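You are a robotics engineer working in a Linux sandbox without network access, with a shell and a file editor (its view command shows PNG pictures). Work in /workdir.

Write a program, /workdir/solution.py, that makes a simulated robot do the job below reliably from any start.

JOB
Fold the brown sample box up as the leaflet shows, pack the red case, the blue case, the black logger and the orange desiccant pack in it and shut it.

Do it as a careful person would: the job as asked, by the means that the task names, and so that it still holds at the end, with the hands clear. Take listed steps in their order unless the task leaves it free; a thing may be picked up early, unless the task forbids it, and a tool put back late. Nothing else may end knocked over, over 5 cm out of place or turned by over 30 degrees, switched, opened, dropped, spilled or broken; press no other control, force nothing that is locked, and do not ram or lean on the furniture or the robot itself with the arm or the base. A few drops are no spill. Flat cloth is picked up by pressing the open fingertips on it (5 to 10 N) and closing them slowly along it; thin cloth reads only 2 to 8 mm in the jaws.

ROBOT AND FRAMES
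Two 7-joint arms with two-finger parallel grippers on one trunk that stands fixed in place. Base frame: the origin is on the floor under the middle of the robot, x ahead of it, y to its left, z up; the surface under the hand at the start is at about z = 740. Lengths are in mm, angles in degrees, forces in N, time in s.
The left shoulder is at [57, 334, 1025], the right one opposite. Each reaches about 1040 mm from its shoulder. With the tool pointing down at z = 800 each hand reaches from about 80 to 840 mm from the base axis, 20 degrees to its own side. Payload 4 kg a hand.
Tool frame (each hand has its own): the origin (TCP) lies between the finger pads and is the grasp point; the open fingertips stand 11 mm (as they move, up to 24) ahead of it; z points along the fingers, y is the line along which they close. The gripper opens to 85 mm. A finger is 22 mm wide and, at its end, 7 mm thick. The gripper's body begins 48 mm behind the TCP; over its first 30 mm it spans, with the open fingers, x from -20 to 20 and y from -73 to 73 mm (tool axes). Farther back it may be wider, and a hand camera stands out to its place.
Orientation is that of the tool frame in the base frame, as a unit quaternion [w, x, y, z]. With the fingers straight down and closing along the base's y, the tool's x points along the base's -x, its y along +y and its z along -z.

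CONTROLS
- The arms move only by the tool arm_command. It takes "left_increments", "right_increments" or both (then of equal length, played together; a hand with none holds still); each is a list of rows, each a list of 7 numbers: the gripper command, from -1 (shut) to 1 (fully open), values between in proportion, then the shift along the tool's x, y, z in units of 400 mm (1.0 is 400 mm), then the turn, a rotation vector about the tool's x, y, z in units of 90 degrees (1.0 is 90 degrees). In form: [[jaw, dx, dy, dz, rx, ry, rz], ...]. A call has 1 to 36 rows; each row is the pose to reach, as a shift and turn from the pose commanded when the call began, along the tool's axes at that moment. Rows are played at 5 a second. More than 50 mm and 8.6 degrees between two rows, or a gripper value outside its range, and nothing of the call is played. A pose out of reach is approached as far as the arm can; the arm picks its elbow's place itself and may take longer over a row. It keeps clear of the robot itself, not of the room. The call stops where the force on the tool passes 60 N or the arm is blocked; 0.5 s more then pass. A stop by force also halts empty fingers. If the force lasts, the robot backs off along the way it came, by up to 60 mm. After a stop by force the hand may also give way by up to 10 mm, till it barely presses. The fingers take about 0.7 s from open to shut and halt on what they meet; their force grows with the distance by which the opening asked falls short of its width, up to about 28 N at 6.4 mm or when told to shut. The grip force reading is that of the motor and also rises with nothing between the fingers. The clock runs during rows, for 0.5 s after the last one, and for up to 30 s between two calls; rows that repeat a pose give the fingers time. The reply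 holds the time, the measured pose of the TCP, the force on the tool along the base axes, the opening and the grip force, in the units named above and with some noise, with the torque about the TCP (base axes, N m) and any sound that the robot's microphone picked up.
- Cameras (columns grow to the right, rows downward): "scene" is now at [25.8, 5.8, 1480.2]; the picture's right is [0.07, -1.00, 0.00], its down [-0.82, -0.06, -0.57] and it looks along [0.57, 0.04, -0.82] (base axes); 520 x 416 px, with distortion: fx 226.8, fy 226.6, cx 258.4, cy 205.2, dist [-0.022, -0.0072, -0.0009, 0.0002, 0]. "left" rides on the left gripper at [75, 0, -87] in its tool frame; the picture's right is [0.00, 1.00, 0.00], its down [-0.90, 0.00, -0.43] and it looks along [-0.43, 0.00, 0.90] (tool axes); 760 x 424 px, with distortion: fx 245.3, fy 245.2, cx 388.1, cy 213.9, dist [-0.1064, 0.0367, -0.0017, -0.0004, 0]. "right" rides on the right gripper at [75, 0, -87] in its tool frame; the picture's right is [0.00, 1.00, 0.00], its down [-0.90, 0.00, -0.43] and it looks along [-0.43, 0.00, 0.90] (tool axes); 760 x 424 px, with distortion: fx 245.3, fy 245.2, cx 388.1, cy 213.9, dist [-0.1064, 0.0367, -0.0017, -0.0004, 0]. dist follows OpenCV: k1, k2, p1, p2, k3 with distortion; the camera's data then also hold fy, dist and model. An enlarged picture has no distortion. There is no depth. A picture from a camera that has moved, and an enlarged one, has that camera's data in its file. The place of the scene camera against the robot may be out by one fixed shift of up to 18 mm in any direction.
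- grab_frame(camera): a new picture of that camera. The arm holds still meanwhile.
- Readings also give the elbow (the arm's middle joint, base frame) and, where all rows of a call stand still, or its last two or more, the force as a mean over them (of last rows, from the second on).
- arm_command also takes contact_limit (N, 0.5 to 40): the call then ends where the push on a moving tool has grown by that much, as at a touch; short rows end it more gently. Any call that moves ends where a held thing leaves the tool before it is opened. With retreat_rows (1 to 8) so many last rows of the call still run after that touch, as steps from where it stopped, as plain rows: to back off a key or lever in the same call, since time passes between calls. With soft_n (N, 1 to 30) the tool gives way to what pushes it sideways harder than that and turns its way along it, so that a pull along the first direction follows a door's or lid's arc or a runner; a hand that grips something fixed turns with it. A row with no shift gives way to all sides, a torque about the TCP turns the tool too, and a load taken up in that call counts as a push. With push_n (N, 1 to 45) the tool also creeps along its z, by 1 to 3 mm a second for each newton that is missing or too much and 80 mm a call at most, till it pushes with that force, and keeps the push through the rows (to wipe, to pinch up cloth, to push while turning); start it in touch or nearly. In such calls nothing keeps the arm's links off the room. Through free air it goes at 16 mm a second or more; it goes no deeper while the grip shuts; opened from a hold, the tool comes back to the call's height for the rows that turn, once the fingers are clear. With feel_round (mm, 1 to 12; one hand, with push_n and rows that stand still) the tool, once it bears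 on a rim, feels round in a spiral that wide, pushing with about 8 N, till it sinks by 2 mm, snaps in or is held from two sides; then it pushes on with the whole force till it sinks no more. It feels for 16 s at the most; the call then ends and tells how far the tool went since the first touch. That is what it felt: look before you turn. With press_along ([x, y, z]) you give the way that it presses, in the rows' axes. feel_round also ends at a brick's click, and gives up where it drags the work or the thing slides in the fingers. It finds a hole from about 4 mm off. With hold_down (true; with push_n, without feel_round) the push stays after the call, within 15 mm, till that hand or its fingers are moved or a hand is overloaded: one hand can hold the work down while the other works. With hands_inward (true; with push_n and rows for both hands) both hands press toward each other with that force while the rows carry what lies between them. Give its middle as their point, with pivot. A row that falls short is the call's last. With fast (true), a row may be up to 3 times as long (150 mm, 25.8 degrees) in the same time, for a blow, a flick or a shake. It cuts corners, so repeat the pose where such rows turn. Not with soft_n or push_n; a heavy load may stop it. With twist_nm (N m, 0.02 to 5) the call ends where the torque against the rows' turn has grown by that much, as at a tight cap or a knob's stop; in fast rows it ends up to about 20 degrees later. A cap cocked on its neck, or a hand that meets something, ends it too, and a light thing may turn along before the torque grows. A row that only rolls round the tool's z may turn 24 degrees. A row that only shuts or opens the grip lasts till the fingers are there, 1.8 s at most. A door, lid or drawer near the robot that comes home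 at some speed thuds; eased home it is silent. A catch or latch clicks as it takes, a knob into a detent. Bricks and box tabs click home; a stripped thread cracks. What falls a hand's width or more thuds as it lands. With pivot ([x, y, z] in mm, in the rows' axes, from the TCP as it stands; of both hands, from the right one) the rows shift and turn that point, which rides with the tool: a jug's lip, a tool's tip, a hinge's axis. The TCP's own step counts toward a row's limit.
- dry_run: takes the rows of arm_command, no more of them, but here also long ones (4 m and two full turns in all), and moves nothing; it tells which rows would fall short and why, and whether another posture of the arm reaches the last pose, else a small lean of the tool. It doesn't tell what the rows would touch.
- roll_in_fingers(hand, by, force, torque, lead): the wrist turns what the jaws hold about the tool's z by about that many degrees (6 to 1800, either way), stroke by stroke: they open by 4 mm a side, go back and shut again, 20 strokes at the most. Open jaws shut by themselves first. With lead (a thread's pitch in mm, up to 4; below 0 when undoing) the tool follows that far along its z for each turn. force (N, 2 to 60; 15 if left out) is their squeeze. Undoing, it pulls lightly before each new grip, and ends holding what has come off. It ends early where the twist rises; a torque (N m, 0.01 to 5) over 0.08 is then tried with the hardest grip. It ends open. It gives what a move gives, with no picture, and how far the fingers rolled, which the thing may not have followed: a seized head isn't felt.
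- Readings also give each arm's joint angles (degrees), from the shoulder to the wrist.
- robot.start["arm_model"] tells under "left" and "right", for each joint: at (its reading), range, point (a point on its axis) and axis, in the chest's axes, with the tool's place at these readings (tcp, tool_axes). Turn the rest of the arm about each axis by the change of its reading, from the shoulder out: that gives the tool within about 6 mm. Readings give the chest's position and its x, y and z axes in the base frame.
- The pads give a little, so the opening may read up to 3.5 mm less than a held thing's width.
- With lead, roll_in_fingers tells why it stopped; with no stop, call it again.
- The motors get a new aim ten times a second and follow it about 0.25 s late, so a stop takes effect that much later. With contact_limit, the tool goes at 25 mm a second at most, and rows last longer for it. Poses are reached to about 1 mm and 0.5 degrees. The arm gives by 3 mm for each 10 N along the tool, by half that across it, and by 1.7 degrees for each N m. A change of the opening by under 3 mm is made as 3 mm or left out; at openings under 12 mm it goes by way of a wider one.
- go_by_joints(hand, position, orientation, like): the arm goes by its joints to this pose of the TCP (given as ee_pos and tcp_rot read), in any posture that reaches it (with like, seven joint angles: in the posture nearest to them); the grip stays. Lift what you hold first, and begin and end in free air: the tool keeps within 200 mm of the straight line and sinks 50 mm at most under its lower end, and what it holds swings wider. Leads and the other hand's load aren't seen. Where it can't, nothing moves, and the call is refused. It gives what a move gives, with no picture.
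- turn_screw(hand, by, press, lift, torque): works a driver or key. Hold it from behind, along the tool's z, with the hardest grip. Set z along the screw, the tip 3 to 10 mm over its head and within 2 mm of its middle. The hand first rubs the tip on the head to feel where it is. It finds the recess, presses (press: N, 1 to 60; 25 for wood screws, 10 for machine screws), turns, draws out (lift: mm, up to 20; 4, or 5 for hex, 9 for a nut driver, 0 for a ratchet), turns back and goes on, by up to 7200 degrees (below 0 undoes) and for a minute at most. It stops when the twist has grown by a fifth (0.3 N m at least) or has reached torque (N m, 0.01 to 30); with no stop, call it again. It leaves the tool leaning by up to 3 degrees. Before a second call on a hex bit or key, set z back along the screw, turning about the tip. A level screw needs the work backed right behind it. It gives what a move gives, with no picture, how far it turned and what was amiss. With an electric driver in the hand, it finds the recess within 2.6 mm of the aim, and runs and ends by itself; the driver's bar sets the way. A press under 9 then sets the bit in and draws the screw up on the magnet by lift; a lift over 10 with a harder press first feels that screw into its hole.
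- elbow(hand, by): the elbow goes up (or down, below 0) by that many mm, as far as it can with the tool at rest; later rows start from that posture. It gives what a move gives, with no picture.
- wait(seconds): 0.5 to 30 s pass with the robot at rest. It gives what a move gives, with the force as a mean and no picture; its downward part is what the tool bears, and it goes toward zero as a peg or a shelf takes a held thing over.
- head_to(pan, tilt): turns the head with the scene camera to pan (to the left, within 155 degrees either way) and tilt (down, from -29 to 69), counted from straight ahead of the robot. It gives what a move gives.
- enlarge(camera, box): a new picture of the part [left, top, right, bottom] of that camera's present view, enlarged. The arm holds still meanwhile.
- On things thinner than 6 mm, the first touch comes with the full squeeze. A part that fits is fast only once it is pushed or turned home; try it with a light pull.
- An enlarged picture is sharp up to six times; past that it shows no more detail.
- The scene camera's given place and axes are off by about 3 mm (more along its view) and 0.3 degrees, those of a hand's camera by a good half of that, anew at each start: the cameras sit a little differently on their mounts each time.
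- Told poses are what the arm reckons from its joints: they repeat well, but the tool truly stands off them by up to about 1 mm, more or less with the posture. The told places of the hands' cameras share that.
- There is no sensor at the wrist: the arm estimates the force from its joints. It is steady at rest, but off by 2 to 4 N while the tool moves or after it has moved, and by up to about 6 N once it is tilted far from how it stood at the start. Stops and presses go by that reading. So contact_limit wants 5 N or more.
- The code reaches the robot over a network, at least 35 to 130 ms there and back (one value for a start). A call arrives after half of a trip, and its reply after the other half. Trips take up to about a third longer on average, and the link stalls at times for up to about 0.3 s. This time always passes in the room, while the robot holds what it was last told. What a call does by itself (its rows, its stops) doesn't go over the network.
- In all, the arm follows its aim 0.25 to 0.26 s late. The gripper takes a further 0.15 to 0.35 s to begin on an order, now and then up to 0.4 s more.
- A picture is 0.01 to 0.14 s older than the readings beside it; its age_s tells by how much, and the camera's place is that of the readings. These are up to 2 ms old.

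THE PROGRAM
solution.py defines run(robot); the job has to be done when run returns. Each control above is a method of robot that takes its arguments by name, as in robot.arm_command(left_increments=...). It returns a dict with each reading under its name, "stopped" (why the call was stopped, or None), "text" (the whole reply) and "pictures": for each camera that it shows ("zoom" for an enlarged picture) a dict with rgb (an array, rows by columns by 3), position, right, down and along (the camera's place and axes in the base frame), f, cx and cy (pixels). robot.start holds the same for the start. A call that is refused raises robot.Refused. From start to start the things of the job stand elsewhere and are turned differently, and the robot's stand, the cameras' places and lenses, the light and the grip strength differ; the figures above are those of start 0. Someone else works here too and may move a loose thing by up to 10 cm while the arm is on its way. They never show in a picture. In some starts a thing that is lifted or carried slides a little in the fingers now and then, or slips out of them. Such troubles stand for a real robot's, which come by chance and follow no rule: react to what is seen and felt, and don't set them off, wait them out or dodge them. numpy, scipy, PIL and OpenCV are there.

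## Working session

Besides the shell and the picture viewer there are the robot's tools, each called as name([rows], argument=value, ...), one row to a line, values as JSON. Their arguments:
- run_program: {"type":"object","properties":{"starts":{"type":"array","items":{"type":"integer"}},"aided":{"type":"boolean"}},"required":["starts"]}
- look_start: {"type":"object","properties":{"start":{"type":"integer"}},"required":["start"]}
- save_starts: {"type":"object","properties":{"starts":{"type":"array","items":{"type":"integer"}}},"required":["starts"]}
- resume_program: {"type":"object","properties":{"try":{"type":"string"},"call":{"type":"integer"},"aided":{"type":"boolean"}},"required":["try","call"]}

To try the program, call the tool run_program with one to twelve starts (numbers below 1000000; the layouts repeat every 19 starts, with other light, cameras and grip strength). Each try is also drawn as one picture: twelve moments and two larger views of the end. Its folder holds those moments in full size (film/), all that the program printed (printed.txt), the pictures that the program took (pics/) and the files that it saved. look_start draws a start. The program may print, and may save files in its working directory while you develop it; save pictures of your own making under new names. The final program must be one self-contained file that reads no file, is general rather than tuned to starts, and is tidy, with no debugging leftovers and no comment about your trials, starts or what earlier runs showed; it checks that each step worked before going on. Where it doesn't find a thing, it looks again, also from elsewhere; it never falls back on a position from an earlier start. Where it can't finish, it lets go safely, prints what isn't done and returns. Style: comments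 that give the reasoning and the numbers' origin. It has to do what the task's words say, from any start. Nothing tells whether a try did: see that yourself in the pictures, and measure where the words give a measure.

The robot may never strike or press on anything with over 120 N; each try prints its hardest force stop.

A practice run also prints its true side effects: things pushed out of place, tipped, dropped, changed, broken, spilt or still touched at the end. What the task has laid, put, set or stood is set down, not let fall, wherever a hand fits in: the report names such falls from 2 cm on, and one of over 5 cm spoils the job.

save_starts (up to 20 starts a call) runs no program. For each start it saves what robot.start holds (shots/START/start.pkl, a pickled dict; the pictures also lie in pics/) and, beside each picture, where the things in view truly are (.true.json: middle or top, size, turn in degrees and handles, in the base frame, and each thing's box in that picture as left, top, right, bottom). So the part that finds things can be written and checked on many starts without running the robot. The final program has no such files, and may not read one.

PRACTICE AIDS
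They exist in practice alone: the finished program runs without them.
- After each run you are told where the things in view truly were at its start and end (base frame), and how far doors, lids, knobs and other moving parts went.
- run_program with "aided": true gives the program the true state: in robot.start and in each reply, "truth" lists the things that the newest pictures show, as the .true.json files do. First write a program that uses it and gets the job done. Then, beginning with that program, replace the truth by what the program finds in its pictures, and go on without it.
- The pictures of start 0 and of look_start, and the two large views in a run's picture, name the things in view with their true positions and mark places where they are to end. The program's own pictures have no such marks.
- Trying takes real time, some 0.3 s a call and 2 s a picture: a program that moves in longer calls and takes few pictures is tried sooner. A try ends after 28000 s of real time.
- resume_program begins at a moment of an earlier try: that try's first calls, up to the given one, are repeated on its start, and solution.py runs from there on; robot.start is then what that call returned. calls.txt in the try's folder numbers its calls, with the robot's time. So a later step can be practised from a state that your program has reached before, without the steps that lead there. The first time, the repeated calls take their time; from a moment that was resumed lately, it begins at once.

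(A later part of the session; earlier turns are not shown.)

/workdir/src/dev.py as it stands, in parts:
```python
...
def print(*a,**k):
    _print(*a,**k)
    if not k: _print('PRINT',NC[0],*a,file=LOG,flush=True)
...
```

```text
truly, parts that move: brown sample box left side turns from 90 (shut) to 0 (open) degrees: 0 at the start, 0 to 146.6 on the way, 89.5 at the end; brown sample box back wall turns from 90 (shut) to 0 (open) degrees: -0 at the start, -1.7 to 90.5 on the way, 87.4 at the end; brown sample box left back ear turns from 90 (shut) to 0 (open) degrees: 0 at the start, -27.9 to 144.7 on the way, 89.4 at the end; brown sample box front wall turns from 90 (shut) to 0 (open) degrees: -0 at the start, -0.2 to 90.6 on the way, 89.4 at the end; brown sample box left front ear turns from 90 (shut) to 0 (open) degrees: -0 at the start, -27.9 to 148.6 on the way, 89.6 at the end; brown sample box right side turns from 90 (shut) to 0 (open) degrees: 0 at the start, 0 to 155.7 on the way, 89.5 at the end; brown sample box wall top turns from 90 (shut) to 0 (open) degrees: -0 at the start, -3.3 to 95 on the way, 92.4 at the end; brown sample box right back ear turns from 90 (shut) to 0 (open) degrees: 0 at the start, -62.1 to 142.7 on the way, 89.4 at the end
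packing the orange pack: the orange pack slipped out of the fingers
finished 554

start 219: the program ran to its end; ended at 929 s after 520 calls; force stops 0; side effects: none; picture: runs/064_start219/film.png
truly, at the start (base frame, mm): brown sample box middle [445.0, -183.0, 741.0], turned 149.0 degrees; red case middle [432.0, 126.0, 755.0], turned -74.0 degrees; brown sample box inside top [445.0, -184.0, 743.0], turned 149.0 degrees; blue case middle [502.0, 143.0, 755.0], turned -81.0 degrees; black logger middle [572.0, 160.0, 754.0], turned -75.0 degrees; orange desiccant pack middle [642.0, 176.0, 755.0], turned -79.0 degrees; brown sample box front wall middle [499.0, -92.0, 741.0], turned to -0.0 degrees (shut 90.0, open 0.0); brown sample box left front ear middle [600.0, -149.0, 741.0], turned to -0.0 degrees (shut 90.0, open 0.0); leaflet middle [739.0, -205.0, 873.0], turned -88.0 degrees; brown sample box left side middle [545.0, -241.0, 741.0], turned to 0.0 degrees (shut 90.0, open 0.0); brown sample box wall top middle [513.0, -68.0, 741.0], turned to -0.0 degrees (shut 90.0, open 0.0); brown sample box inner wall middle [527.0, -45.0, 741.0], turned to 0.0 degrees (shut 90.0, open 0.0); brown sample box back wall middle [392.0, -274.0, 741.0], turned to -0.0 degrees (shut 90.0, open 0.0); brown sample box left back ear middle [491.0, -332.0, 741.0], turned to 0.0 degrees (shut 90.0, open 0.0); brown sample box right front ear middle [401.0, -31.0, 741.0], turned to -0.0 degrees (shut 90.0, open 0.0); brown sample box right side middle [346.0, -124.0, 741.0], turned to 0.0 degrees (shut 90.0, open 0.0)
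truly, at the end (base frame, mm): brown sample box middle [422.0, -135.0, 741.0], turned 180.0 degrees; brown sample box wall top middle [422.0, -56.0, 789.0], turned to 92.3 degrees (shut 90.0, open 0.0); goods board middle [537.0, 151.0, 743.0], turned -77.0 degrees; brown sample box back wall middle [422.0, -217.0, 766.0], turned to 87.5 degrees (shut 90.0, open 0.0); brown sample box front wall middle [422.0, -53.0, 766.0], turned to 89.4 degrees (shut 90.0, open 0.0); brown sample box inner wall middle [422.0, -60.0, 766.0], turned to 86.9 degrees (shut 90.0, open 0.0); brown sample box lid flap middle [422.0, -65.0, 766.0], turned to 85.7 degrees (shut 90.0, open 0.0); brown sample box right front ear middle [359.0, -56.0, 766.0], turned to 89.6 degrees (shut 90.0, open 0.0); brown sample box lid middle [422.0, -142.0, 788.0], turned to 93.9 degrees (shut 90.0, open 0.0); brown sample box left lid wing middle [507.0, -139.0, 769.0], turned to 94.9 degrees (shut 90.0, open 0.0); brown sample box right lid wing middle [336.0, -139.0, 769.0], turned to 94.6 degrees (shut 90.0, open 0.0); brown sample box left side middle [513.0, -135.0, 766.0], turned to 89.5 degrees (shut 90.0, open 0.0); brown sample box right side middle [330.0, -135.0, 766.0], turned to 89.5 degrees (shut 90.0, open 0.0); leaflet middle [739.0, -205.0, 873.0], turned -88.0 degrees; manifold y valve middle [582.0, 429.0, 785.0], turned 90.0 degrees; manifold y valve middle [682.0, 429.0, 785.0], turned 90.0 degrees
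truly, parts that move: brown sample box front wall turns from 90 (shut) to 0 (open) degrees: -0 at the start, -0.2 to 90.6 on the way, 89.4 at the end; brown sample box left front ear turns from 90 (shut) to 0 (open) degrees: -0 at the start, -24.1 to 145.8 on the way, 89.6 at the end; brown sample box left side turns from 90 (shut) to 0 (open) degrees: 0 at the start, 0 to 144.8 on the way, 89.5 at the end; brown sample box wall top turns from 90 (shut) to 0 (open) degrees: -0 at the start, -3.2 to 95 on the way, 92.3 at the end; brown sample box inner wall turns from 90 (shut) to 0 (open) degrees: 0 at the start, 0 to 123.9 on the way, 86.9 at the end; brown sample box back wall turns from 90 (shut) to 0 (open) degrees: -0 at the start, -1.6 to 90.5 on the way, 87.5 at the end; brown sample box left back ear turns from 90 (shut) to 0 (open) degrees: 0 at the start, -24.1 to 146.9 on the way, 89.4 at the end; brown sample box right front ear turns from 90 (shut) to 0 (open) degrees: -0 at the start, -53 to 144.9 on the way, 89.6 at the end
finished 520

start 220: the program ran to its end; ended at 938 s after 507 calls; force stops 0; side effects: none; picture: runs/064_start220/film.png
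truly, at the start (base frame, mm): brown sample box middle [402.0, -173.0, 741.0], turned 157.0 degrees; red case middle [420.0, 85.0, 755.0], turned -64.0 degrees; brown sample box inside top [401.0, -174.0, 743.0], turned 157.0 degrees; blue case middle [486.0, 114.0, 755.0], turned -71.0 degrees; black logger middle [552.0, 142.0, 754.0], turned -65.0 degrees; orange desiccant pack middle [618.0, 171.0, 755.0], turned -69.0 degrees; manifold y valve middle [582.0, 379.0, 785.0], turned 90.0 degrees; brown sample box left side middle [508.0, -219.0, 741.0], turned to 0.0 degrees (shut 90.0, open 0.0); goods board middle [519.0, 128.0, 743.0], turned -67.0 degrees; brown sample box left front ear middle [551.0, -120.0, 741.0], turned to -0.0 degrees (shut 90.0, open 0.0); brown sample box left back ear middle [466.0, -315.0, 741.0], turned to 0.0 degrees (shut 90.0, open 0.0); brown sample box front wall middle [444.0, -76.0, 741.0], turned to -0.0 degrees (shut 90.0, open 0.0); leaflet middle [754.0, -249.0, 873.0], turned -92.0 degrees; manifold y valve middle [682.0, 379.0, 785.0], turned 90.0 degrees; brown sample box wall top middle [455.0, -51.0, 741.0], turned to -0.0 degrees (shut 90.0, open 0.0); manifold y valve middle [582.0, 451.0, 785.0], turned 90.0 degrees
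truly, at the end (base frame, mm): brown sample box middle [412.0, -139.0, 741.0], turned 180.0 degrees; goods board middle [519.0, 128.0, 743.0], turned -67.0 degrees; brown sample box wall top middle [413.0, -61.0, 789.0], turned to 92.5 degrees (shut 90.0, open 0.0); brown sample box back wall middle [412.0, -222.0, 766.0], turned to 87.5 degrees (shut 90.0, open 0.0); brown sample box front wall middle [413.0, -57.0, 766.0], turned to 89.4 degrees (shut 90.0, open 0.0); brown sample box right back ear middle [347.0, -217.0, 766.0], turned to 89.4 degrees (shut 90.0, open 0.0); brown sample box inner wall middle [413.0, -65.0, 766.0], turned to 86.6 degrees (shut 90.0, open 0.0); brown sample box lid flap middle [412.0, -69.0, 766.0], turned to 85.9 degrees (shut 90.0, open 0.0); brown sample box right front ear middle [350.0, -61.0, 766.0], turned to 89.6 degrees (shut 90.0, open 0.0); brown sample box lid middle [412.0, -146.0, 788.0], turned to 93.8 degrees (shut 90.0, open 0.0); brown sample box left lid wing middle [497.0, -144.0, 769.0], turned to 95.3 degrees (shut 90.0, open 0.0); brown sample box right lid wing middle [326.0, -143.0, 769.0], turned to 93.8 degrees (shut 90.0, open 0.0); brown sample box left side middle [504.0, -140.0, 766.0], turned to 89.5 degrees (shut 90.0, open 0.0); brown sample box right side middle [320.0, -139.0, 766.0], turned to 89.5 degrees (shut 90.0, open 0.0); manifold y valve middle [582.0, 379.0, 785.0], turned 90.0 degrees; leaflet middle [754.0, -249.0, 873.0], turned -92.0 degrees
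truly, parts that move: brown sample box left side turns from 90 (shut) to 0 (open) degrees: 0 at the start, 0 to 148.1 on the way, 89.5 at the end; brown sample box left front ear turns from 90 (shut) to 0 (open) degrees: -0 at the start, -33.5 to 146.3 on the way, 89.6 at the end; brown sample box left back ear turns from 90 (shut) to 0 (open) degrees: 0 at the start, -33.5 to 146.3 on the way, 89.4 at the end; brown sample box front wall turns from 90 (shut) to 0 (open) degrees: -0 at the start, -0.2 to 90.7 on the way, 89.4 at the end; brown sample box wall top turns from 90 (shut) to 0 (open) degrees: -0 at the start, -3.1 to 94.9 on the way, 92.5 at the end; brown sample box back wall turns from 90 (shut) to 0 (open) degrees: -0 at the start, -1.4 to 90.5 on the way, 87.5 at the end; brown sample box inner wall turns from 90 (shut) to 0 (open) degrees: -0 at the start, -0 to 125.7 on the way, 86.6 at the end; brown sample box lid flap turns from 90 (shut) to 0 (open) degrees: 0 at the start, -3.3 to 102.9 on the way, 85.9 at the end
finished 507

start 221: the program ran to its end; ended at 957 s after 550 calls; force stops 0; side effects: none; picture: runs/064_start221/film.png
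truly, at the start (base frame, mm): brown sample box middle [501.0, -159.0, 741.0], turned 163.0 degrees; red case middle [341.0, 157.0, 755.0], turned -63.0 degrees; brown sample box inside top [500.0, -160.0, 743.0], turned 163.0 degrees; blue case middle [407.0, 186.0, 755.0], turned -70.0 degrees; black logger middle [473.0, 214.0, 754.0], turned -64.0 degrees; orange desiccant pack middle [539.0, 243.0, 755.0], turned -68.0 degrees; brown sample box front wall middle [532.0, -58.0, 741.0], turned to -0.0 degrees (shut 90.0, open 0.0); brown sample box wall top middle [540.0, -32.0, 741.0], turned to -0.0 degrees (shut 90.0, open 0.0); brown sample box left side middle [611.0, -193.0, 741.0], turned to 0.0 degrees (shut 90.0, open 0.0); brown sample box left front ear middle [643.0, -90.0, 741.0], turned to -0.0 degrees (shut 90.0, open 0.0); brown sample box inner wall middle [548.0, -6.0, 741.0], turned to 0.0 degrees (shut 90.0, open 0.0); brown sample box right side middle [390.0, -124.0, 741.0], turned to 0.0 degrees (shut 90.0, open 0.0); brown sample box back wall middle [469.0, -260.0, 741.0], turned to -0.0 degrees (shut 90.0, open 0.0); brown sample box right front ear middle [422.0, -22.0, 741.0], turned to -0.0 degrees (shut 90.0, open 0.0); goods board middle [440.0, 200.0, 743.0], turned -66.0 degrees; manifold y valve middle [582.0, 429.0, 785.0], turned 90.0 degrees
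truly, at the end (base frame, mm): brown sample box middle [425.0, -134.0, 741.0], turned 179.0 degrees; goods board middle [440.0, 200.0, 743.0], turned -66.0 degrees; brown sample box wall top middle [426.0, -56.0, 789.0], turned to 92.5 degrees (shut 90.0, open 0.0); brown sample box back wall middle [423.0, -217.0, 766.0], turned to 87.5 degrees (shut 90.0, open 0.0); brown sample box front wall middle [426.0, -52.0, 766.0], turned to 89.4 degrees (shut 90.0, open 0.0); brown sample box inner wall middle [426.0, -59.0, 766.0], turned to 86.7 degrees (shut 90.0, open 0.0); brown sample box right back ear middle [359.0, -211.0, 766.0], turned to 89.4 degrees (shut 90.0, open 0.0); brown sample box lid flap middle [426.0, -64.0, 765.0], turned to 85.2 degrees (shut 90.0, open 0.0); brown sample box right front ear middle [364.0, -55.0, 766.0], turned to 89.6 degrees (shut 90.0, open 0.0); brown sample box lid middle [425.0, -141.0, 787.0], turned to 94.4 degrees (shut 90.0, open 0.0); brown sample box left lid wing middle [510.0, -140.0, 768.0], turned to 94.5 degrees (shut 90.0, open 0.0); brown sample box right lid wing middle [339.0, -137.0, 768.0], turned to 95.4 degrees (shut 90.0, open 0.0); brown sample box left side middle [516.0, -136.0, 766.0], turned to 89.5 degrees (shut 90.0, open 0.0); brown sample box right side middle [333.0, -132.0, 766.0], turned to 89.6 degrees (shut 90.0, open 0.0); manifold y valve middle [582.0, 429.0, 785.0], turned 90.0 degrees; manifold y valve middle [682.0, 429.0, 785.0], turned 90.0 degrees
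truly, parts that move: brown sample box front wall turns from 90 (shut) to 0 (open) degrees: -0 at the start, -0.2 to 90.6 on the way, 89.4 at the end; brown sample box wall top turns from 90 (shut) to 0 (open) degrees: -0 at the start, -3.2 to 94.7 on the way, 92.5 at the end; brown sample box left side turns from 90 (shut) to 0 (open) degrees: 0 at the start, 0 to 145 on the way, 89.5 at the end; brown sample box left front ear turns from 90 (shut) to 0 (open) degrees: -0 at the start, -24.6 to 145.5 on the way, 89.6 at the end; brown sample box inner wall turns from 90 (shut) to 0 (open) degrees: 0 at the start, 0 to 124.8 on the way, 86.7 at the end; brown sample box right side turns from 90 (shut) to 0 (open) degrees: 0 at the start, 0 to 153 on the way, 89.6 at the end; brown sample box back wall turns from 90 (shut) to 0 (open) degrees: -0 at the start, -1.5 to 90.5 on the way, 87.5 at the end; brown sample box right front ear turns from 90 (shut) to 0 (open) degrees: -0 at the start, -52.9 to 144.4 on the way, 89.6 at the end
finished 550

start 223: the program ran to its end; ended at 923 s after 491 calls; force stops 0; side effects: none; picture: runs/064_start223/film.png
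truly, at the start (base frame, mm): brown sample box middle [461.0, -169.0, 741.0], turned 179.0 degrees; red case middle [357.0, 148.0, 755.0], turned -78.0 degrees; brown sample box inside top [461.0, -171.0, 743.0], turned 179.0 degrees; blue case middle [428.0, 159.0, 755.0], turned -85.0 degrees; black logger middle [499.0, 170.0, 754.0], turned -79.0 degrees; orange desiccant pack middle [571.0, 180.0, 755.0], turned -83.0 degrees; leaflet middle [721.0, -207.0, 873.0], turned -87.0 degrees; brown sample box back wall middle [459.0, -275.0, 741.0], turned to -0.0 degrees (shut 90.0, open 0.0); goods board middle [464.0, 164.0, 743.0], turned -81.0 degrees; brown sample box left back ear middle [575.0, -276.0, 741.0], turned to 0.0 degrees (shut 90.0, open 0.0); brown sample box left side middle [576.0, -171.0, 741.0], turned to 0.0 degrees (shut 90.0, open 0.0); brown sample box lid middle [458.0, -375.0, 741.0], turned to 0.0 degrees (shut 90.0, open 0.0); brown sample box right back ear middle [344.0, -273.0, 741.0], turned to 0.0 degrees (shut 90.0, open 0.0); brown sample box right side middle [345.0, -168.0, 741.0], turned to 0.0 degrees (shut 90.0, open 0.0); brown sample box front wall middle [462.0, -63.0, 741.0], turned to -0.0 degrees (shut 90.0, open 0.0); brown sample box left lid wing middle [564.0, -380.0, 741.0], turned to 0.0 degrees (shut 90.0, open 0.0)
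truly, at the end (base frame, mm): brown sample box middle [410.0, -146.0, 741.0], turned 180.0 degrees; goods board middle [464.0, 164.0, 743.0], turned -81.0 degrees; brown sample box wall top middle [410.0, -67.0, 789.0], turned to 92.5 degrees (shut 90.0, open 0.0); brown sample box back wall middle [410.0, -229.0, 766.0], turned to 87.3 degrees (shut 90.0, open 0.0); brown sample box front wall middle [410.0, -64.0, 766.0], turned to 89.4 degrees (shut 90.0, open 0.0); brown sample box lid flap middle [410.0, -76.0, 772.0], turned to 87.4 degrees (shut 90.0, open 0.0); brown sample box inner wall middle [410.0, -71.0, 766.0], turned to 86.7 degrees (shut 90.0, open 0.0); brown sample box right back ear middle [345.0, -224.0, 766.0], turned to 89.4 degrees (shut 90.0, open 0.0); brown sample box right front ear middle [348.0, -67.0, 766.0], turned to 89.6 degrees (shut 90.0, open 0.0); brown sample box lid middle [410.0, -153.0, 790.0], turned to 92.0 degrees (shut 90.0, open 0.0); brown sample box left lid wing middle [496.0, -150.0, 772.0], turned to 93.4 degrees (shut 90.0, open 0.0); brown sample box right lid wing middle [324.0, -149.0, 772.0], turned to 93.3 degrees (shut 90.0, open 0.0); brown sample box left side middle [502.0, -146.0, 766.0], turned to 89.5 degrees (shut 90.0, open 0.0); brown sample box right side middle [319.0, -145.0, 766.0], turned to 89.6 degrees (shut 90.0, open 0.0); leaflet middle [721.0, -207.0, 873.0], turned -87.0 degrees; manifold y valve middle [582.0, 429.0, 785.0], turned 90.0 degrees
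truly, parts that move: brown sample box back wall turns from 90 (shut) to 0 (open) degrees: -0 at the start, -1.5 to 90.5 on the way, 87.3 at the end; brown sample box left back ear turns from 90 (shut) to 0 (open) degrees: 0 at the start, -27.9 to 146.7 on the way, 89.4 at the end; brown sample box left side turns from 90 (shut) to 0 (open) degrees: 0 at the start, 0 to 146.5 on the way, 89.5 at the end; brown sample box lid turns from 90 (shut) to 0 (open) degrees: 0 at the start, -0.6 to 92 on the way, 92 at the end; brown sample box right back ear turns from 90 (shut) to 0 (open) degrees: 0 at the start, -56.5 to 143.5 on the way, 89.4 at the end; brown sample box right side turns from 90 (shut) to 0 (open) degrees: 0 at the start, 0 to 154.1 on the way, 89.6 at the end; brown sample box front wall turns from 90 (shut) to 0 (open) degrees: -0 at the start, -0.2 to 90.6 on the way, 89.4 at the end; brown sample box left lid wing turns from 90 (shut) to 0 (open) degrees: 0 at the start, 0 to 158.1 on the way, 93.4 at the end
finished 491

start 224: the program ran to its end; ended at 930 s after 498 calls; force stops 0; side effects: none; picture: runs/064_start224/film.png
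truly, at the start (base frame, mm): brown sample box middle [358.0, -205.0, 741.0], turned 172.0 degrees; red case middle [588.0, 73.0, 755.0], turned 97.0 degrees; brown sample box inside top [358.0, -206.0, 743.0], turned 172.0 degrees; blue case middle [516.0, 68.0, 755.0], turned 90.0 degrees; black logger middle [445.0, 64.0, 754.0], turned 96.0 degrees; orange desiccant pack middle [373.0, 59.0, 755.0], turned 92.0 degrees; manifold y valve middle [532.0, 329.0, 785.0], turned 90.0 degrees; leaflet middle [656.0, -283.0, 873.0], turned -104.0 degrees; manifold y valve middle [632.0, 329.0, 785.0], turned 90.0 degrees; brown sample box left side middle [473.0, -220.0, 741.0], turned to 0.0 degrees (shut 90.0, open 0.0); manifold y valve middle [532.0, 401.0, 785.0], turned 90.0 degrees; brown sample box left front ear middle [487.0, -114.0, 741.0], turned to -0.0 degrees (shut 90.0, open 0.0); brown sample box left back ear middle [458.0, -325.0, 741.0], turned to 0.0 degrees (shut 90.0, open 0.0); manifold y valve middle [632.0, 401.0, 785.0], turned 90.0 degrees; goods board middle [480.0, 66.0, 743.0], turned 94.0 degrees; valve board middle [585.0, 365.0, 751.0], turned -90.0 degrees
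truly, at the end (base frame, mm): brown sample box middle [332.0, -173.0, 741.0], turned -180.0 degrees; brown sample box wall top middle [332.0, -94.0, 789.0], turned to 92.3 degrees (shut 90.0, open 0.0); brown sample box back wall middle [333.0, -255.0, 766.0], turned to 87.5 degrees (shut 90.0, open 0.0); brown sample box front wall middle [332.0, -91.0, 766.0], turned to 89.4 degrees (shut 90.0, open 0.0); brown sample box inner wall middle [332.0, -98.0, 766.0], turned to 86.8 degrees (shut 90.0, open 0.0); brown sample box right back ear middle [268.0, -252.0, 766.0], turned to 89.4 degrees (shut 90.0, open 0.0); brown sample box lid flap middle [332.0, -103.0, 767.0], turned to 85.9 degrees (shut 90.0, open 0.0); brown sample box right front ear middle [269.0, -95.0, 766.0], turned to 89.6 degrees (shut 90.0, open 0.0); goods board middle [480.0, 66.0, 743.0], turned 94.0 degrees; brown sample box lid middle [332.0, -180.0, 788.0], turned to 93.7 degrees (shut 90.0, open 0.0); brown sample box left lid wing middle [418.0, -176.0, 769.0], turned to 93.9 degrees (shut 90.0, open 0.0); brown sample box right lid wing middle [246.0, -178.0, 769.0], turned to 92.7 degrees (shut 90.0, open 0.0); brown sample box left side middle [424.0, -172.0, 766.0], turned to 89.5 degrees (shut 90.0, open 0.0); brown sample box right side middle [241.0, -174.0, 766.0], turned to 89.5 degrees (shut 90.0, open 0.0); manifold y valve middle [532.0, 329.0, 785.0], turned 90.0 degrees; leaflet middle [656.0, -283.0, 873.0], turned -104.0 degrees
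truly, parts that move: brown sample box left side turns from 90 (shut) to 0 (open) degrees: 0 at the start, 0 to 146.7 on the way, 89.5 at the end; brown sample box left front ear turns from 90 (shut) to 0 (open) degrees: -0 at the start, -27.9 to 145.5 on the way, 89.6 at the end; brown sample box left back ear turns from 90 (shut) to 0 (open) degrees: 0 at the start, -27.9 to 146.3 on the way, 89.4 at the end; brown sample box front wall turns from 90 (shut) to 0 (open) degrees: -0 at the start, -0.2 to 90.7 on the way, 89.4 at the end; brown sample box wall top turns from 90 (shut) to 0 (open) degrees: -0 at the start, -2.2 to 94.7 on the way, 92.3 at the end; brown sample box back wall turns from 90 (shut) to 0 (open) degrees: -0 at the start, -1.2 to 90.5 on the way, 87.5 at the end; brown sample box lid flap turns from 90 (shut) to 0 (open) degrees: 0 at the start, -2.8 to 98.8 on the way, 85.9 at the end; brown sample box lid turns from 90 (shut) to 0 (open) degrees: 0 at the start, -0.4 to 93.7 on the way, 93.7 at the end
finished 498

start 226: the program ran to its end; ended at 899 s after 493 calls; force stops 0; side effects: none; picture: runs/064_start226/film.png
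truly, at the start (base frame, mm): brown sample box middle [381.0, -165.0, 741.0], turned -169.0 degrees; red case middle [271.0, 186.0, 755.0], turned -80.0 degrees; brown sample box inside top [381.0, -166.0, 743.0], turned -169.0 degrees; blue case middle [342.0, 195.0, 755.0], turned -87.0 degrees; black logger middle [414.0, 203.0, 754.0], turned -81.0 degrees; orange desiccant pack middle [485.0, 212.0, 755.0], turned -85.0 degrees; manifold y valve middle [532.0, 429.0, 785.0], turned 90.0 degrees; leaflet middle [669.0, -165.0, 873.0], turned -86.0 degrees; manifold y valve middle [532.0, 501.0, 785.0], turned 90.0 degrees; manifold y valve middle [632.0, 429.0, 785.0], turned 90.0 degrees; manifold y valve middle [632.0, 501.0, 785.0], turned 90.0 degrees; brown sample box left side middle [494.0, -143.0, 741.0], turned to 0.0 degrees (shut 90.0, open 0.0); brown sample box left front ear middle [474.0, -37.0, 741.0], turned to -0.0 degrees (shut 90.0, open 0.0); valve board middle [585.0, 465.0, 751.0], turned -90.0 degrees; brown sample box left back ear middle [514.0, -246.0, 741.0], turned to 0.0 degrees (shut 90.0, open 0.0); brown sample box front wall middle [361.0, -61.0, 741.0], turned to -0.0 degrees (shut 90.0, open 0.0)
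truly, at the end (base frame, mm): brown sample box middle [390.0, -153.0, 741.0], turned -180.0 degrees; goods board middle [378.0, 199.0, 743.0], turned -83.0 degrees; brown sample box wall top middle [389.0, -74.0, 789.0], turned to 92.5 degrees (shut 90.0, open 0.0); brown sample box back wall middle [391.0, -235.0, 766.0], turned to 87.4 degrees (shut 90.0, open 0.0); brown sample box front wall middle [389.0, -71.0, 766.0], turned to 89.4 degrees (shut 90.0, open 0.0); brown sample box lid flap middle [389.0, -82.0, 771.0], turned to 87.3 degrees (shut 90.0, open 0.0); brown sample box right back ear middle [326.0, -232.0, 766.0], turned to 89.4 degrees (shut 90.0, open 0.0); brown sample box inner wall middle [389.0, -78.0, 766.0], turned to 86.7 degrees (shut 90.0, open 0.0); brown sample box right front ear middle [327.0, -75.0, 766.0], turned to 89.6 degrees (shut 90.0, open 0.0); brown sample box lid middle [390.0, -160.0, 790.0], turned to 92.2 degrees (shut 90.0, open 0.0); brown sample box left lid wing middle [475.0, -156.0, 772.0], turned to 95.3 degrees (shut 90.0, open 0.0); brown sample box right lid wing middle [305.0, -157.0, 772.0], turned to 96.7 degrees (shut 90.0, open 0.0); brown sample box left side middle [482.0, -152.0, 766.0], turned to 89.5 degrees (shut 90.0, open 0.0); brown sample box right side middle [298.0, -153.0, 766.0], turned to 89.5 degrees (shut 90.0, open 0.0); leaflet middle [669.0, -165.0, 873.0], turned -86.0 degrees; manifold y valve middle [532.0, 429.0, 785.0], turned 90.0 degrees
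truly, parts that move: brown sample box left side turns from 90 (shut) to 0 (open) degrees: 0 at the start, 0 to 146.6 on the way, 89.5 at the end; brown sample box left front ear turns from 90 (shut) to 0 (open) degrees: -0 at the start, -27.9 to 146.8 on the way, 89.6 at the end; brown sample box left back ear turns from 90 (shut) to 0 (open) degrees: 0 at the start, -27.9 to 146.4 on the way, 89.4 at the end; brown sample box front wall turns from 90 (shut) to 0 (open) degrees: -0 at the start, -0.2 to 90.6 on the way, 89.4 at the end; brown sample box wall top turns from 90 (shut) to 0 (open) degrees: -0 at the start, -3.3 to 95 on the way, 92.5 at the end; brown sample box inner wall turns from 90 (shut) to 0 (open) degrees: 0 at the start, 0 to 125.3 on the way, 86.7 at the end; brown sample box lid flap turns from 90 (shut) to 0 (open) degrees: 0 at the start, -2.2 to 102.1 on the way, 87.3 at the end; brown sample box right lid wing turns from 90 (shut) to 0 (open) degrees: 0 at the start, 0 to 163.2 on the way, 96.7 at the end
finished 493

start 217: the program ran to its end; ended at 973 s after 506 calls; force stops 0; side effects: none; picture: runs/064_start217/film.png
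truly, at the start (base frame, mm): brown sample box middle [491.0, -186.0, 741.0], turned -177.0 degrees; red case middle [558.0, 140.0, 755.0], turned -67.0 degrees; brown sample box inside top [491.0, -188.0, 743.0], turned -177.0 degrees; blue case middle [626.0, 164.0, 755.0], turned -74.0 degrees; black logger middle [693.0, 189.0, 754.0], turned -68.0 degrees; orange desiccant pack middle [761.0, 213.0, 755.0], turned -72.0 degrees; brown sample box back wall middle [497.0, -292.0, 741.0], turned to -0.0 degrees (shut 90.0, open 0.0); brown sample box left side middle [606.0, -180.0, 741.0], turned to 0.0 degrees (shut 90.0, open 0.0); brown sample box right side middle [375.0, -193.0, 741.0], turned to 0.0 degrees (shut 90.0, open 0.0); brown sample box left back ear middle [612.0, -285.0, 741.0], turned to 0.0 degrees (shut 90.0, open 0.0); brown sample box right back ear middle [381.0, -298.0, 741.0], turned to 0.0 degrees (shut 90.0, open 0.0); brown sample box front wall middle [485.0, -80.0, 741.0], turned to -0.0 degrees (shut 90.0, open 0.0); brown sample box lid middle [502.0, -392.0, 741.0], turned to 0.0 degrees (shut 90.0, open 0.0); brown sample box wall top middle [483.0, -53.0, 741.0], turned to -0.0 degrees (shut 90.0, open 0.0); brown sample box left front ear middle [600.0, -72.0, 741.0], turned to -0.0 degrees (shut 90.0, open 0.0); brown sample box right front ear middle [369.0, -85.0, 741.0], turned to -0.0 degrees (shut 90.0, open 0.0)
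truly, at the end (base frame, mm): brown sample box middle [425.0, -136.0, 741.0], turned 180.0 degrees; brown sample box wall top middle [426.0, -57.0, 789.0], turned to 92.3 degrees (shut 90.0, open 0.0); brown sample box back wall middle [424.0, -218.0, 766.0], turned to 87.4 degrees (shut 90.0, open 0.0); brown sample box front wall middle [426.0, -54.0, 766.0], turned to 89.4 degrees (shut 90.0, open 0.0); brown sample box inner wall middle [426.0, -61.0, 766.0], turned to 86.8 degrees (shut 90.0, open 0.0); brown sample box right back ear middle [360.0, -214.0, 766.0], turned to 89.4 degrees (shut 90.0, open 0.0); brown sample box lid flap middle [425.0, -65.0, 767.0], turned to 86.2 degrees (shut 90.0, open 0.0); brown sample box right front ear middle [363.0, -57.0, 766.0], turned to 89.6 degrees (shut 90.0, open 0.0); brown sample box lid middle [425.0, -143.0, 788.0], turned to 93.5 degrees (shut 90.0, open 0.0); brown sample box left lid wing middle [511.0, -141.0, 770.0], turned to 94.1 degrees (shut 90.0, open 0.0); brown sample box right lid wing middle [339.0, -139.0, 770.0], turned to 93.8 degrees (shut 90.0, open 0.0); brown sample box left side middle [517.0, -136.0, 766.0], turned to 89.5 degrees (shut 90.0, open 0.0); brown sample box right side middle [333.0, -135.0, 766.0], turned to 89.6 degrees (shut 90.0, open 0.0); goods board middle [660.0, 177.0, 743.0], turned -70.0 degrees; manifold y valve middle [632.0, 429.0, 785.0], turned 90.0 degrees; leaflet middle [791.0, -184.0, 873.0], turned -78.0 degrees
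truly, parts that move: brown sample box back wall turns from 90 (shut) to 0 (open) degrees: -0 at the start, -1.7 to 90.5 on the way, 87.4 at the end; brown sample box left side turns from 90 (shut) to 0 (open) degrees: 0 at the start, 0 to 146.6 on the way, 89.5 at the end; brown sample box right side turns from 90 (shut) to 0 (open) degrees: 0 at the start, 0 to 154.3 on the way, 89.6 at the end; brown sample box left back ear turns from 90 (shut) to 0 (open) degrees: 0 at the start, -27.9 to 144.5 on the way, 89.4 at the end; brown sample box right back ear turns from 90 (shut) to 0 (open) degrees: 0 at the start, -57.4 to 143.3 on the way, 89.4 at the end; brown sample box front wall turns from 90 (shut) to 0 (open) degrees: -0 at the start, -0.2 to 90.6 on the way, 89.4 at the end; brown sample box lid turns from 90 (shut) to 0 (open) degrees: 0 at the start, -0.4 to 93.5 on the way, 93.5 at the end; brown sample box wall top turns from 90 (shut) to 0 (open) degrees: -0 at the start, -3.2 to 95 on the way, 92.3 at the end
finished 506

start 225: the program ran to its end; ended at 980 s after 554 calls; force stops 0; side effects: none; picture: runs/064_start225/film.png
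truly, at the start (base frame, mm): brown sample box middle [501.0, -171.0, 741.0], turned 179.0 degrees; red case middle [456.0, 88.0, 755.0], turned -88.0 degrees; brown sample box inside top [501.0, -173.0, 743.0], turned 179.0 degrees; blue case middle [528.0, 87.0, 755.0], turned -95.0 degrees; black logger middle [600.0, 86.0, 754.0], turned -89.0 degrees; orange desiccant pack middle [672.0, 84.0, 755.0], turned -93.0 degrees; brown sample box back wall middle [499.0, -277.0, 741.0], turned to -0.0 degrees (shut 90.0, open 0.0); brown sample box right back ear middle [383.0, -274.0, 741.0], turned to 0.0 degrees (shut 90.0, open 0.0); brown sample box lid middle [496.0, -378.0, 741.0], turned to 0.0 degrees (shut 90.0, open 0.0); brown sample box right side middle [385.0, -169.0, 741.0], turned to 0.0 degrees (shut 90.0, open 0.0); brown sample box left back ear middle [614.0, -279.0, 741.0], turned to 0.0 degrees (shut 90.0, open 0.0); brown sample box right lid wing middle [391.0, -378.0, 741.0], turned to 0.0 degrees (shut 90.0, open 0.0); brown sample box left side middle [617.0, -174.0, 741.0], turned to 0.0 degrees (shut 90.0, open 0.0); brown sample box left lid wing middle [602.0, -383.0, 741.0], turned to 0.0 degrees (shut 90.0, open 0.0); goods board middle [564.0, 86.0, 743.0], turned -91.0 degrees; manifold y valve middle [632.0, 379.0, 785.0], turned 90.0 degrees
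truly, at the end (base frame, mm): brown sample box middle [403.0, -148.0, 741.0], turned 180.0 degrees; brown sample box wall top middle [404.0, -70.0, 789.0], turned to 92.2 degrees (shut 90.0, open 0.0); brown sample box back wall middle [403.0, -231.0, 766.0], turned to 87.4 degrees (shut 90.0, open 0.0); brown sample box front wall middle [404.0, -66.0, 766.0], turned to 89.4 degrees (shut 90.0, open 0.0); brown sample box inner wall middle [404.0, -73.0, 766.0], turned to 87.0 degrees (shut 90.0, open 0.0); brown sample box lid flap middle [404.0, -78.0, 770.0], turned to 86.9 degrees (shut 90.0, open 0.0); brown sample box right back ear middle [338.0, -226.0, 766.0], turned to 89.4 degrees (shut 90.0, open 0.0); brown sample box right front ear middle [341.0, -69.0, 766.0], turned to 89.6 degrees (shut 90.0, open 0.0); goods board middle [564.0, 86.0, 743.0], turned -91.0 degrees; brown sample box lid middle [403.0, -155.0, 789.0], turned to 92.6 degrees (shut 90.0, open 0.0); brown sample box left lid wing middle [488.0, -152.0, 771.0], turned to 95.4 degrees (shut 90.0, open 0.0); brown sample box right lid wing middle [318.0, -152.0, 771.0], turned to 96.6 degrees (shut 90.0, open 0.0); brown sample box left side middle [495.0, -148.0, 766.0], turned to 89.5 degrees (shut 90.0, open 0.0); brown sample box right side middle [311.0, -148.0, 766.0], turned to 89.5 degrees (shut 90.0, open 0.0); manifold y valve middle [632.0, 379.0, 785.0], turned 90.0 degrees; leaflet middle [778.0, -212.0, 873.0], turned -91.0 degrees
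truly, parts that move: brown sample box back wall turns from 90 (shut) to 0 (open) degrees: -0 at the start, -1.3 to 90.5 on the way, 87.4 at the end; brown sample box right back ear turns from 90 (shut) to 0 (open) degrees: 0 at the start, -46.7 to 141.8 on the way, 89.4 at the end; brown sample box lid turns from 90 (shut) to 0 (open) degrees: 0 at the start, -0.3 to 92.6 on the way, 92.6 at the end; brown sample box right side turns from 90 (shut) to 0 (open) degrees: 0 at the start, 0 to 151.3 on the way, 89.5 at the end; brown sample box left back ear turns from 90 (shut) to 0 (open) degrees: 0 at the start, -27.9 to 145.7 on the way, 89.4 at the end; brown sample box right lid wing turns from 90 (shut) to 0 (open) degrees: 0 at the start, -0.1 to 161.9 on the way, 96.6 at the end; brown sample box left side turns from 90 (shut) to 0 (open) degrees: 0 at the start, 0 to 146.2 on the way, 89.5 at the end; brown sample box left lid wing turns from 90 (shut) to 0 (open) degrees: 0 at the start, 0 to 161.2 on the way, 95.4 at the end
finished 554

start 227: the program ran to its end; ended at 900 s after 505 calls; force stops 0; side effects: none; picture: runs/064_start227/film.png
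truly, at the start (base frame, mm): brown sample box middle [479.0, -130.0, 741.0], turned 176.0 degrees; red case middle [416.0, 157.0, 755.0], turned -92.0 degrees; brown sample box inside top [479.0, -132.0, 743.0], turned 176.0 degrees; blue case middle [487.0, 151.0, 755.0], turned -99.0 degrees; black logger middle [559.0, 144.0, 754.0], turned -93.0 degrees; orange desiccant pack middle [631.0, 138.0, 755.0], turned -97.0 degrees; brown sample box back wall middle [471.0, -236.0, 741.0], turned to -0.0 degrees (shut 90.0, open 0.0); brown sample box left back ear middle [586.0, -244.0, 741.0], turned to 0.0 degrees (shut 90.0, open 0.0); brown sample box lid middle [463.0, -336.0, 741.0], turned to 0.0 degrees (shut 90.0, open 0.0); brown sample box left side middle [594.0, -139.0, 741.0], turned to 0.0 degrees (shut 90.0, open 0.0); brown sample box right back ear middle [356.0, -226.0, 741.0], turned to 0.0 degrees (shut 90.0, open 0.0); brown sample box left lid wing middle [568.0, -347.0, 741.0], turned to 0.0 degrees (shut 90.0, open 0.0); brown sample box right side middle [363.0, -121.0, 741.0], turned to 0.0 degrees (shut 90.0, open 0.0); brown sample box right lid wing middle [358.0, -331.0, 741.0], turned to 0.0 degrees (shut 90.0, open 0.0); brown sample box front wall middle [487.0, -25.0, 741.0], turned to -0.0 degrees (shut 90.0, open 0.0); leaflet middle [774.0, -179.0, 873.0], turned -94.0 degrees
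truly, at the end (base frame, mm): brown sample box middle [436.0, -128.0, 741.0], turned 179.0 degrees; goods board middle [523.0, 148.0, 743.0], turned -95.0 degrees; brown sample box wall top middle [437.0, -50.0, 789.0], turned to 92.4 degrees (shut 90.0, open 0.0); brown sample box back wall middle [434.0, -211.0, 766.0], turned to 87.4 degrees (shut 90.0, open 0.0); brown sample box front wall middle [438.0, -46.0, 766.0], turned to 89.4 degrees (shut 90.0, open 0.0); brown sample box inner wall middle [437.0, -54.0, 766.0], turned to 86.8 degrees (shut 90.0, open 0.0); brown sample box lid flap middle [437.0, -58.0, 770.0], turned to 87.0 degrees (shut 90.0, open 0.0); brown sample box right back ear middle [370.0, -206.0, 766.0], turned to 89.4 degrees (shut 90.0, open 0.0); brown sample box right front ear middle [375.0, -49.0, 766.0], turned to 89.6 degrees (shut 90.0, open 0.0); brown sample box lid middle [436.0, -135.0, 789.0], turned to 92.6 degrees (shut 90.0, open 0.0); brown sample box left lid wing middle [521.0, -134.0, 771.0], turned to 94.6 degrees (shut 90.0, open 0.0); brown sample box right lid wing middle [350.0, -131.0, 771.0], turned to 94.5 degrees (shut 90.0, open 0.0); brown sample box left side middle [528.0, -130.0, 766.0], turned to 89.5 degrees (shut 90.0, open 0.0); brown sample box right side middle [344.0, -127.0, 766.0], turned to 89.5 degrees (shut 90.0, open 0.0); manifold y valve middle [582.0, 429.0, 785.0], turned 90.0 degrees; leaflet middle [774.0, -179.0, 873.0], turned -94.0 degrees
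truly, parts that move: brown sample box back wall turns from 90 (shut) to 0 (open) degrees: -0 at the start, -2 to 90.5 on the way, 87.4 at the end; brown sample box left back ear turns from 90 (shut) to 0 (open) degrees: 0 at the start, -27.9 to 144.7 on the way, 89.4 at the end; brown sample box lid turns from 90 (shut) to 0 (open) degrees: 0 at the start, -0.2 to 92.6 on the way, 92.6 at the end; brown sample box left side turns from 90 (shut) to 0 (open) degrees: 0 at the start, 0 to 146.5 on the way, 89.5 at the end; brown sample box right back ear turns from 90 (shut) to 0 (open) degrees: 0 at the start, -55.5 to 142.3 on the way, 89.4 at the end; brown sample box left lid wing turns from 90 (shut) to 0 (open) degrees: 0 at the start, 0 to 159.8 on the way, 94.6 at the end; brown sample box right side turns from 90 (shut) to 0 (open) degrees: 0 at the start, 0 to 153.8 on the way, 89.5 at the end; brown sample box right lid wing turns from 90 (shut) to 0 (open) degrees: 0 at the start, 0 to 159.6 on the way, 94.5 at the end
finished 505
```

```bash
cd /workdir; cp -r src src_064; cp solution.py sol_064.py; cat st.sh; echo; grep -E "LOOK|PRINT|=====|!" runs/064_start214/log.txt | sed -n '/===== 15/,/===== 16/p' | cut -c1-250
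```

```text
#!/bin/bash
# st.sh run step [drop-regex] [lines]
r=$(ls -d runs/$1* | tail -1)
awk "/===== $2 /{p=1} /===== $(($2+1)) /{p=0} p" $r/log.txt | sed -E "s/\[ +/[/g; s/ +/ /g; s/ (${3:-fbe|ffe|nbe|nfe|fs|ns})=-?[0-9]+(\/-?[0-9]+\*?)?//g; s/<(until|attempt|run):[0-9]+//; s/ hF\[[^]]*\]//" | grep -v '^[0-9]* settle' | cut -c1-${5:-190} | sed -n "${4:-1,45}p"

===== 15 fold the lid's near wing call 358 t 630.6
374 LOOK measure:1088<fold:1285 0.6s at [479.5 -95.5  -0. ] ERR[-0.5  0.4 -0. ] n229 r0.28 fw=91 wt=91/93 iw=88 bw=32/33 flap=55/54 ns=91/90 nfe=84 nbe=83/84 fs=92/90 ffe=86 fbe=90/86 fw=90/95
385 LOOK measure:1088<fold:1285 0.5s at [479.8 -95.1  -0. ] ERR[-0.2 -0.3 -0. ] n231 r0.27 fw=92 wt=91/93 iw=88 bw=32/33 flap=55/54 ns=90/90 nfe=85 nbe=84/84 nw=2/2 fs=92/90 ffe=86 fbe=90/86 fw=90/95
396 LOOK measure:1088<fold:1285 0.5s at [479.7 -95.   -0. ] ERR[-0.3 -0.2 -0. ] n224 r0.27 fw=92 wt=91/93 iw=88 bw=32/33 flap=55/54 ns=90/90 nfe=85 nbe=84/84 nw=2/2 fs=91/90 ffe=86 fbe=90/86 fw=90/95
PRINT 396 Could not fold the lid's near wing: folding the near wing did not work.
407 LOOK recover:1083<attempt:1613 0.3s at [479.1 -94.1  -0.2] ERR[ 0.1 -1.1 -0.2] n411 r0.37 fw=87/89 wt=91/93 iw=88/86 bw=35/34 flap=56/54 ns=91 nfe=84/90 nbe=84 nw=2/2 fs=91 ffe=84/90 fbe=91 fw=95/95
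419 LOOK hold_lid:1261<fold:1281 0.5s at [478.6 -93.    0. ] ERR[-0.4  0.8  0. ] n305 r0.32 fw=88 wt=91/93 iw=88 bw=33/32 flap=52/54 ns=94/90 nfe=86 nbe=84/84 nw=2/2 fs=92/90 ffe=86 fbe=91/86 fw=96/95
433 LOOK measure:1088<fold:1285 0.6s at [478.7 -93.5  -0. ] ERR[-0.3  0.3 -0. ] n228 r0.27 fw=88 wt=91/93 iw=88 bw=32/32 flap=54/54 ns=93/90 nfe=86 nbe=84/84 fs=91/90 ffe=86 fbe=91/86 fw=91/95
445 LOOK measure:1088<fold:1285 0.6s at [478.9 -94.1  -0.1] ERR[-0.1 -0.2 -0.1] n244 r0.28 fw=89 wt=91/93 iw=88 bw=32/32 flap=55/54 ns=93/90 nfe=86 nbe=84/84 fs=91/90 ffe=86 fbe=91/86 fw=90/95
456 LOOK measure:1088<fold:1285 0.7s at [480.  -93.9  -0.1] ERR[ 0.  -0.  -0.1] n209 r0.30 fw=89 wt=91/92 iw=88 bw=32/32 flap=55/54 ns=93/90 nfe=86 nbe=84/84 nw=16/17 fs=91/90 ffe=85 fbe=91/86 fw=91/95
464 LOOK measure:1088<fold:1289 0.8s at [480.5 -93.9   0.1] ERR[ 0.5 -0.1  0.1] n263 r0.38 fw=90 wt=91/92 iw=88 bw=32/32 flap=54/54 ns=93/90 nfe=86 nbe=84/84 nw=96/95 fs=92/90 ffe=86 fbe=91/86 fw=92/95
===== 16 let the lid up call 464 t 815.9
```

```bash
cd /workdir; for d in runs/064_*; do echo -n "${d:9} "; grep "=====" $d/log.txt | python3 -c "
import sys,re
c=[int(re.search(r'call (\d+)',l).group(1)) for l in sys.stdin]
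print(' '.join(f'{i}:{b-a}' for i,(a,b) in enumerate(zip(c,c[1:]))))"; done
```

```text
start214 0:18 1:51 2:33 3:20 4:30 5:8 6:9 7:18 8:9 9:26 10:29 11:19 12:56 13:8 14:24 15:106 16:12 17:130
start215 0:19 1:18 2:44 3:19 4:30 5:8 6:8 7:18 8:10 9:29 10:29 11:18 12:54 13:8 14:24 15:21 16:13 17:110
start217 0:18 1:16 2:33 3:0 4:36 5:8 6:8 7:18 8:8 9:27 10:29 11:19 12:58 13:8 14:23 15:35 16:12 17:114
start218 0:18 1:33 2:34 3:0 4:33 5:8 6:8 7:18 8:8 9:28 10:31 11:18 12:54 13:8 14:23 15:40 16:11 17:145
start219 0:17 1:51 2:31 3:20 4:30 5:9 6:9 7:18 8:8 9:26 10:30 11:18 12:54 13:8 14:24 15:20 16:11 17:101
start220 0:19 1:16 2:33 3:21 4:32 5:9 6:9 7:20 8:8 9:27 10:28 11:17 12:59 13:8 14:24 15:23 16:13 17:104
start221 0:18 1:67 2:31 3:19 4:30 5:9 6:9 7:17 8:9 9:28 10:27 11:17 12:58 13:8 14:24 15:22 16:12 17:110
start223 0:17 1:17 2:32 3:19 4:30 5:8 6:8 7:17 8:9 9:26 10:29 11:18 12:56 13:8 14:23 15:21 16:11 17:106
start224 0:18 1:17 2:32 3:21 4:32 5:8 6:8 7:18 8:9 9:28 10:29 11:18 12:52 13:8 14:24 15:20 16:12 17:108
start225 0:18 1:33 2:31 3:20 4:32 5:9 6:10 7:21 8:9 9:27 10:29 11:19 12:61 13:8 14:24 15:42 16:10 17:115
start226 0:19 1:17 2:31 3:18 4:31 5:8 6:9 7:19 8:8 9:26 10:28 11:17 12:57 13:8 14:24 15:22 16:12 17:104
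start227 0:18 1:17 2:32 3:19 4:32 5:8 6:8 7:18 8:9 9:26 10:29 11:17 12:55 13:8 14:22 15:23 16:11 17:117
```

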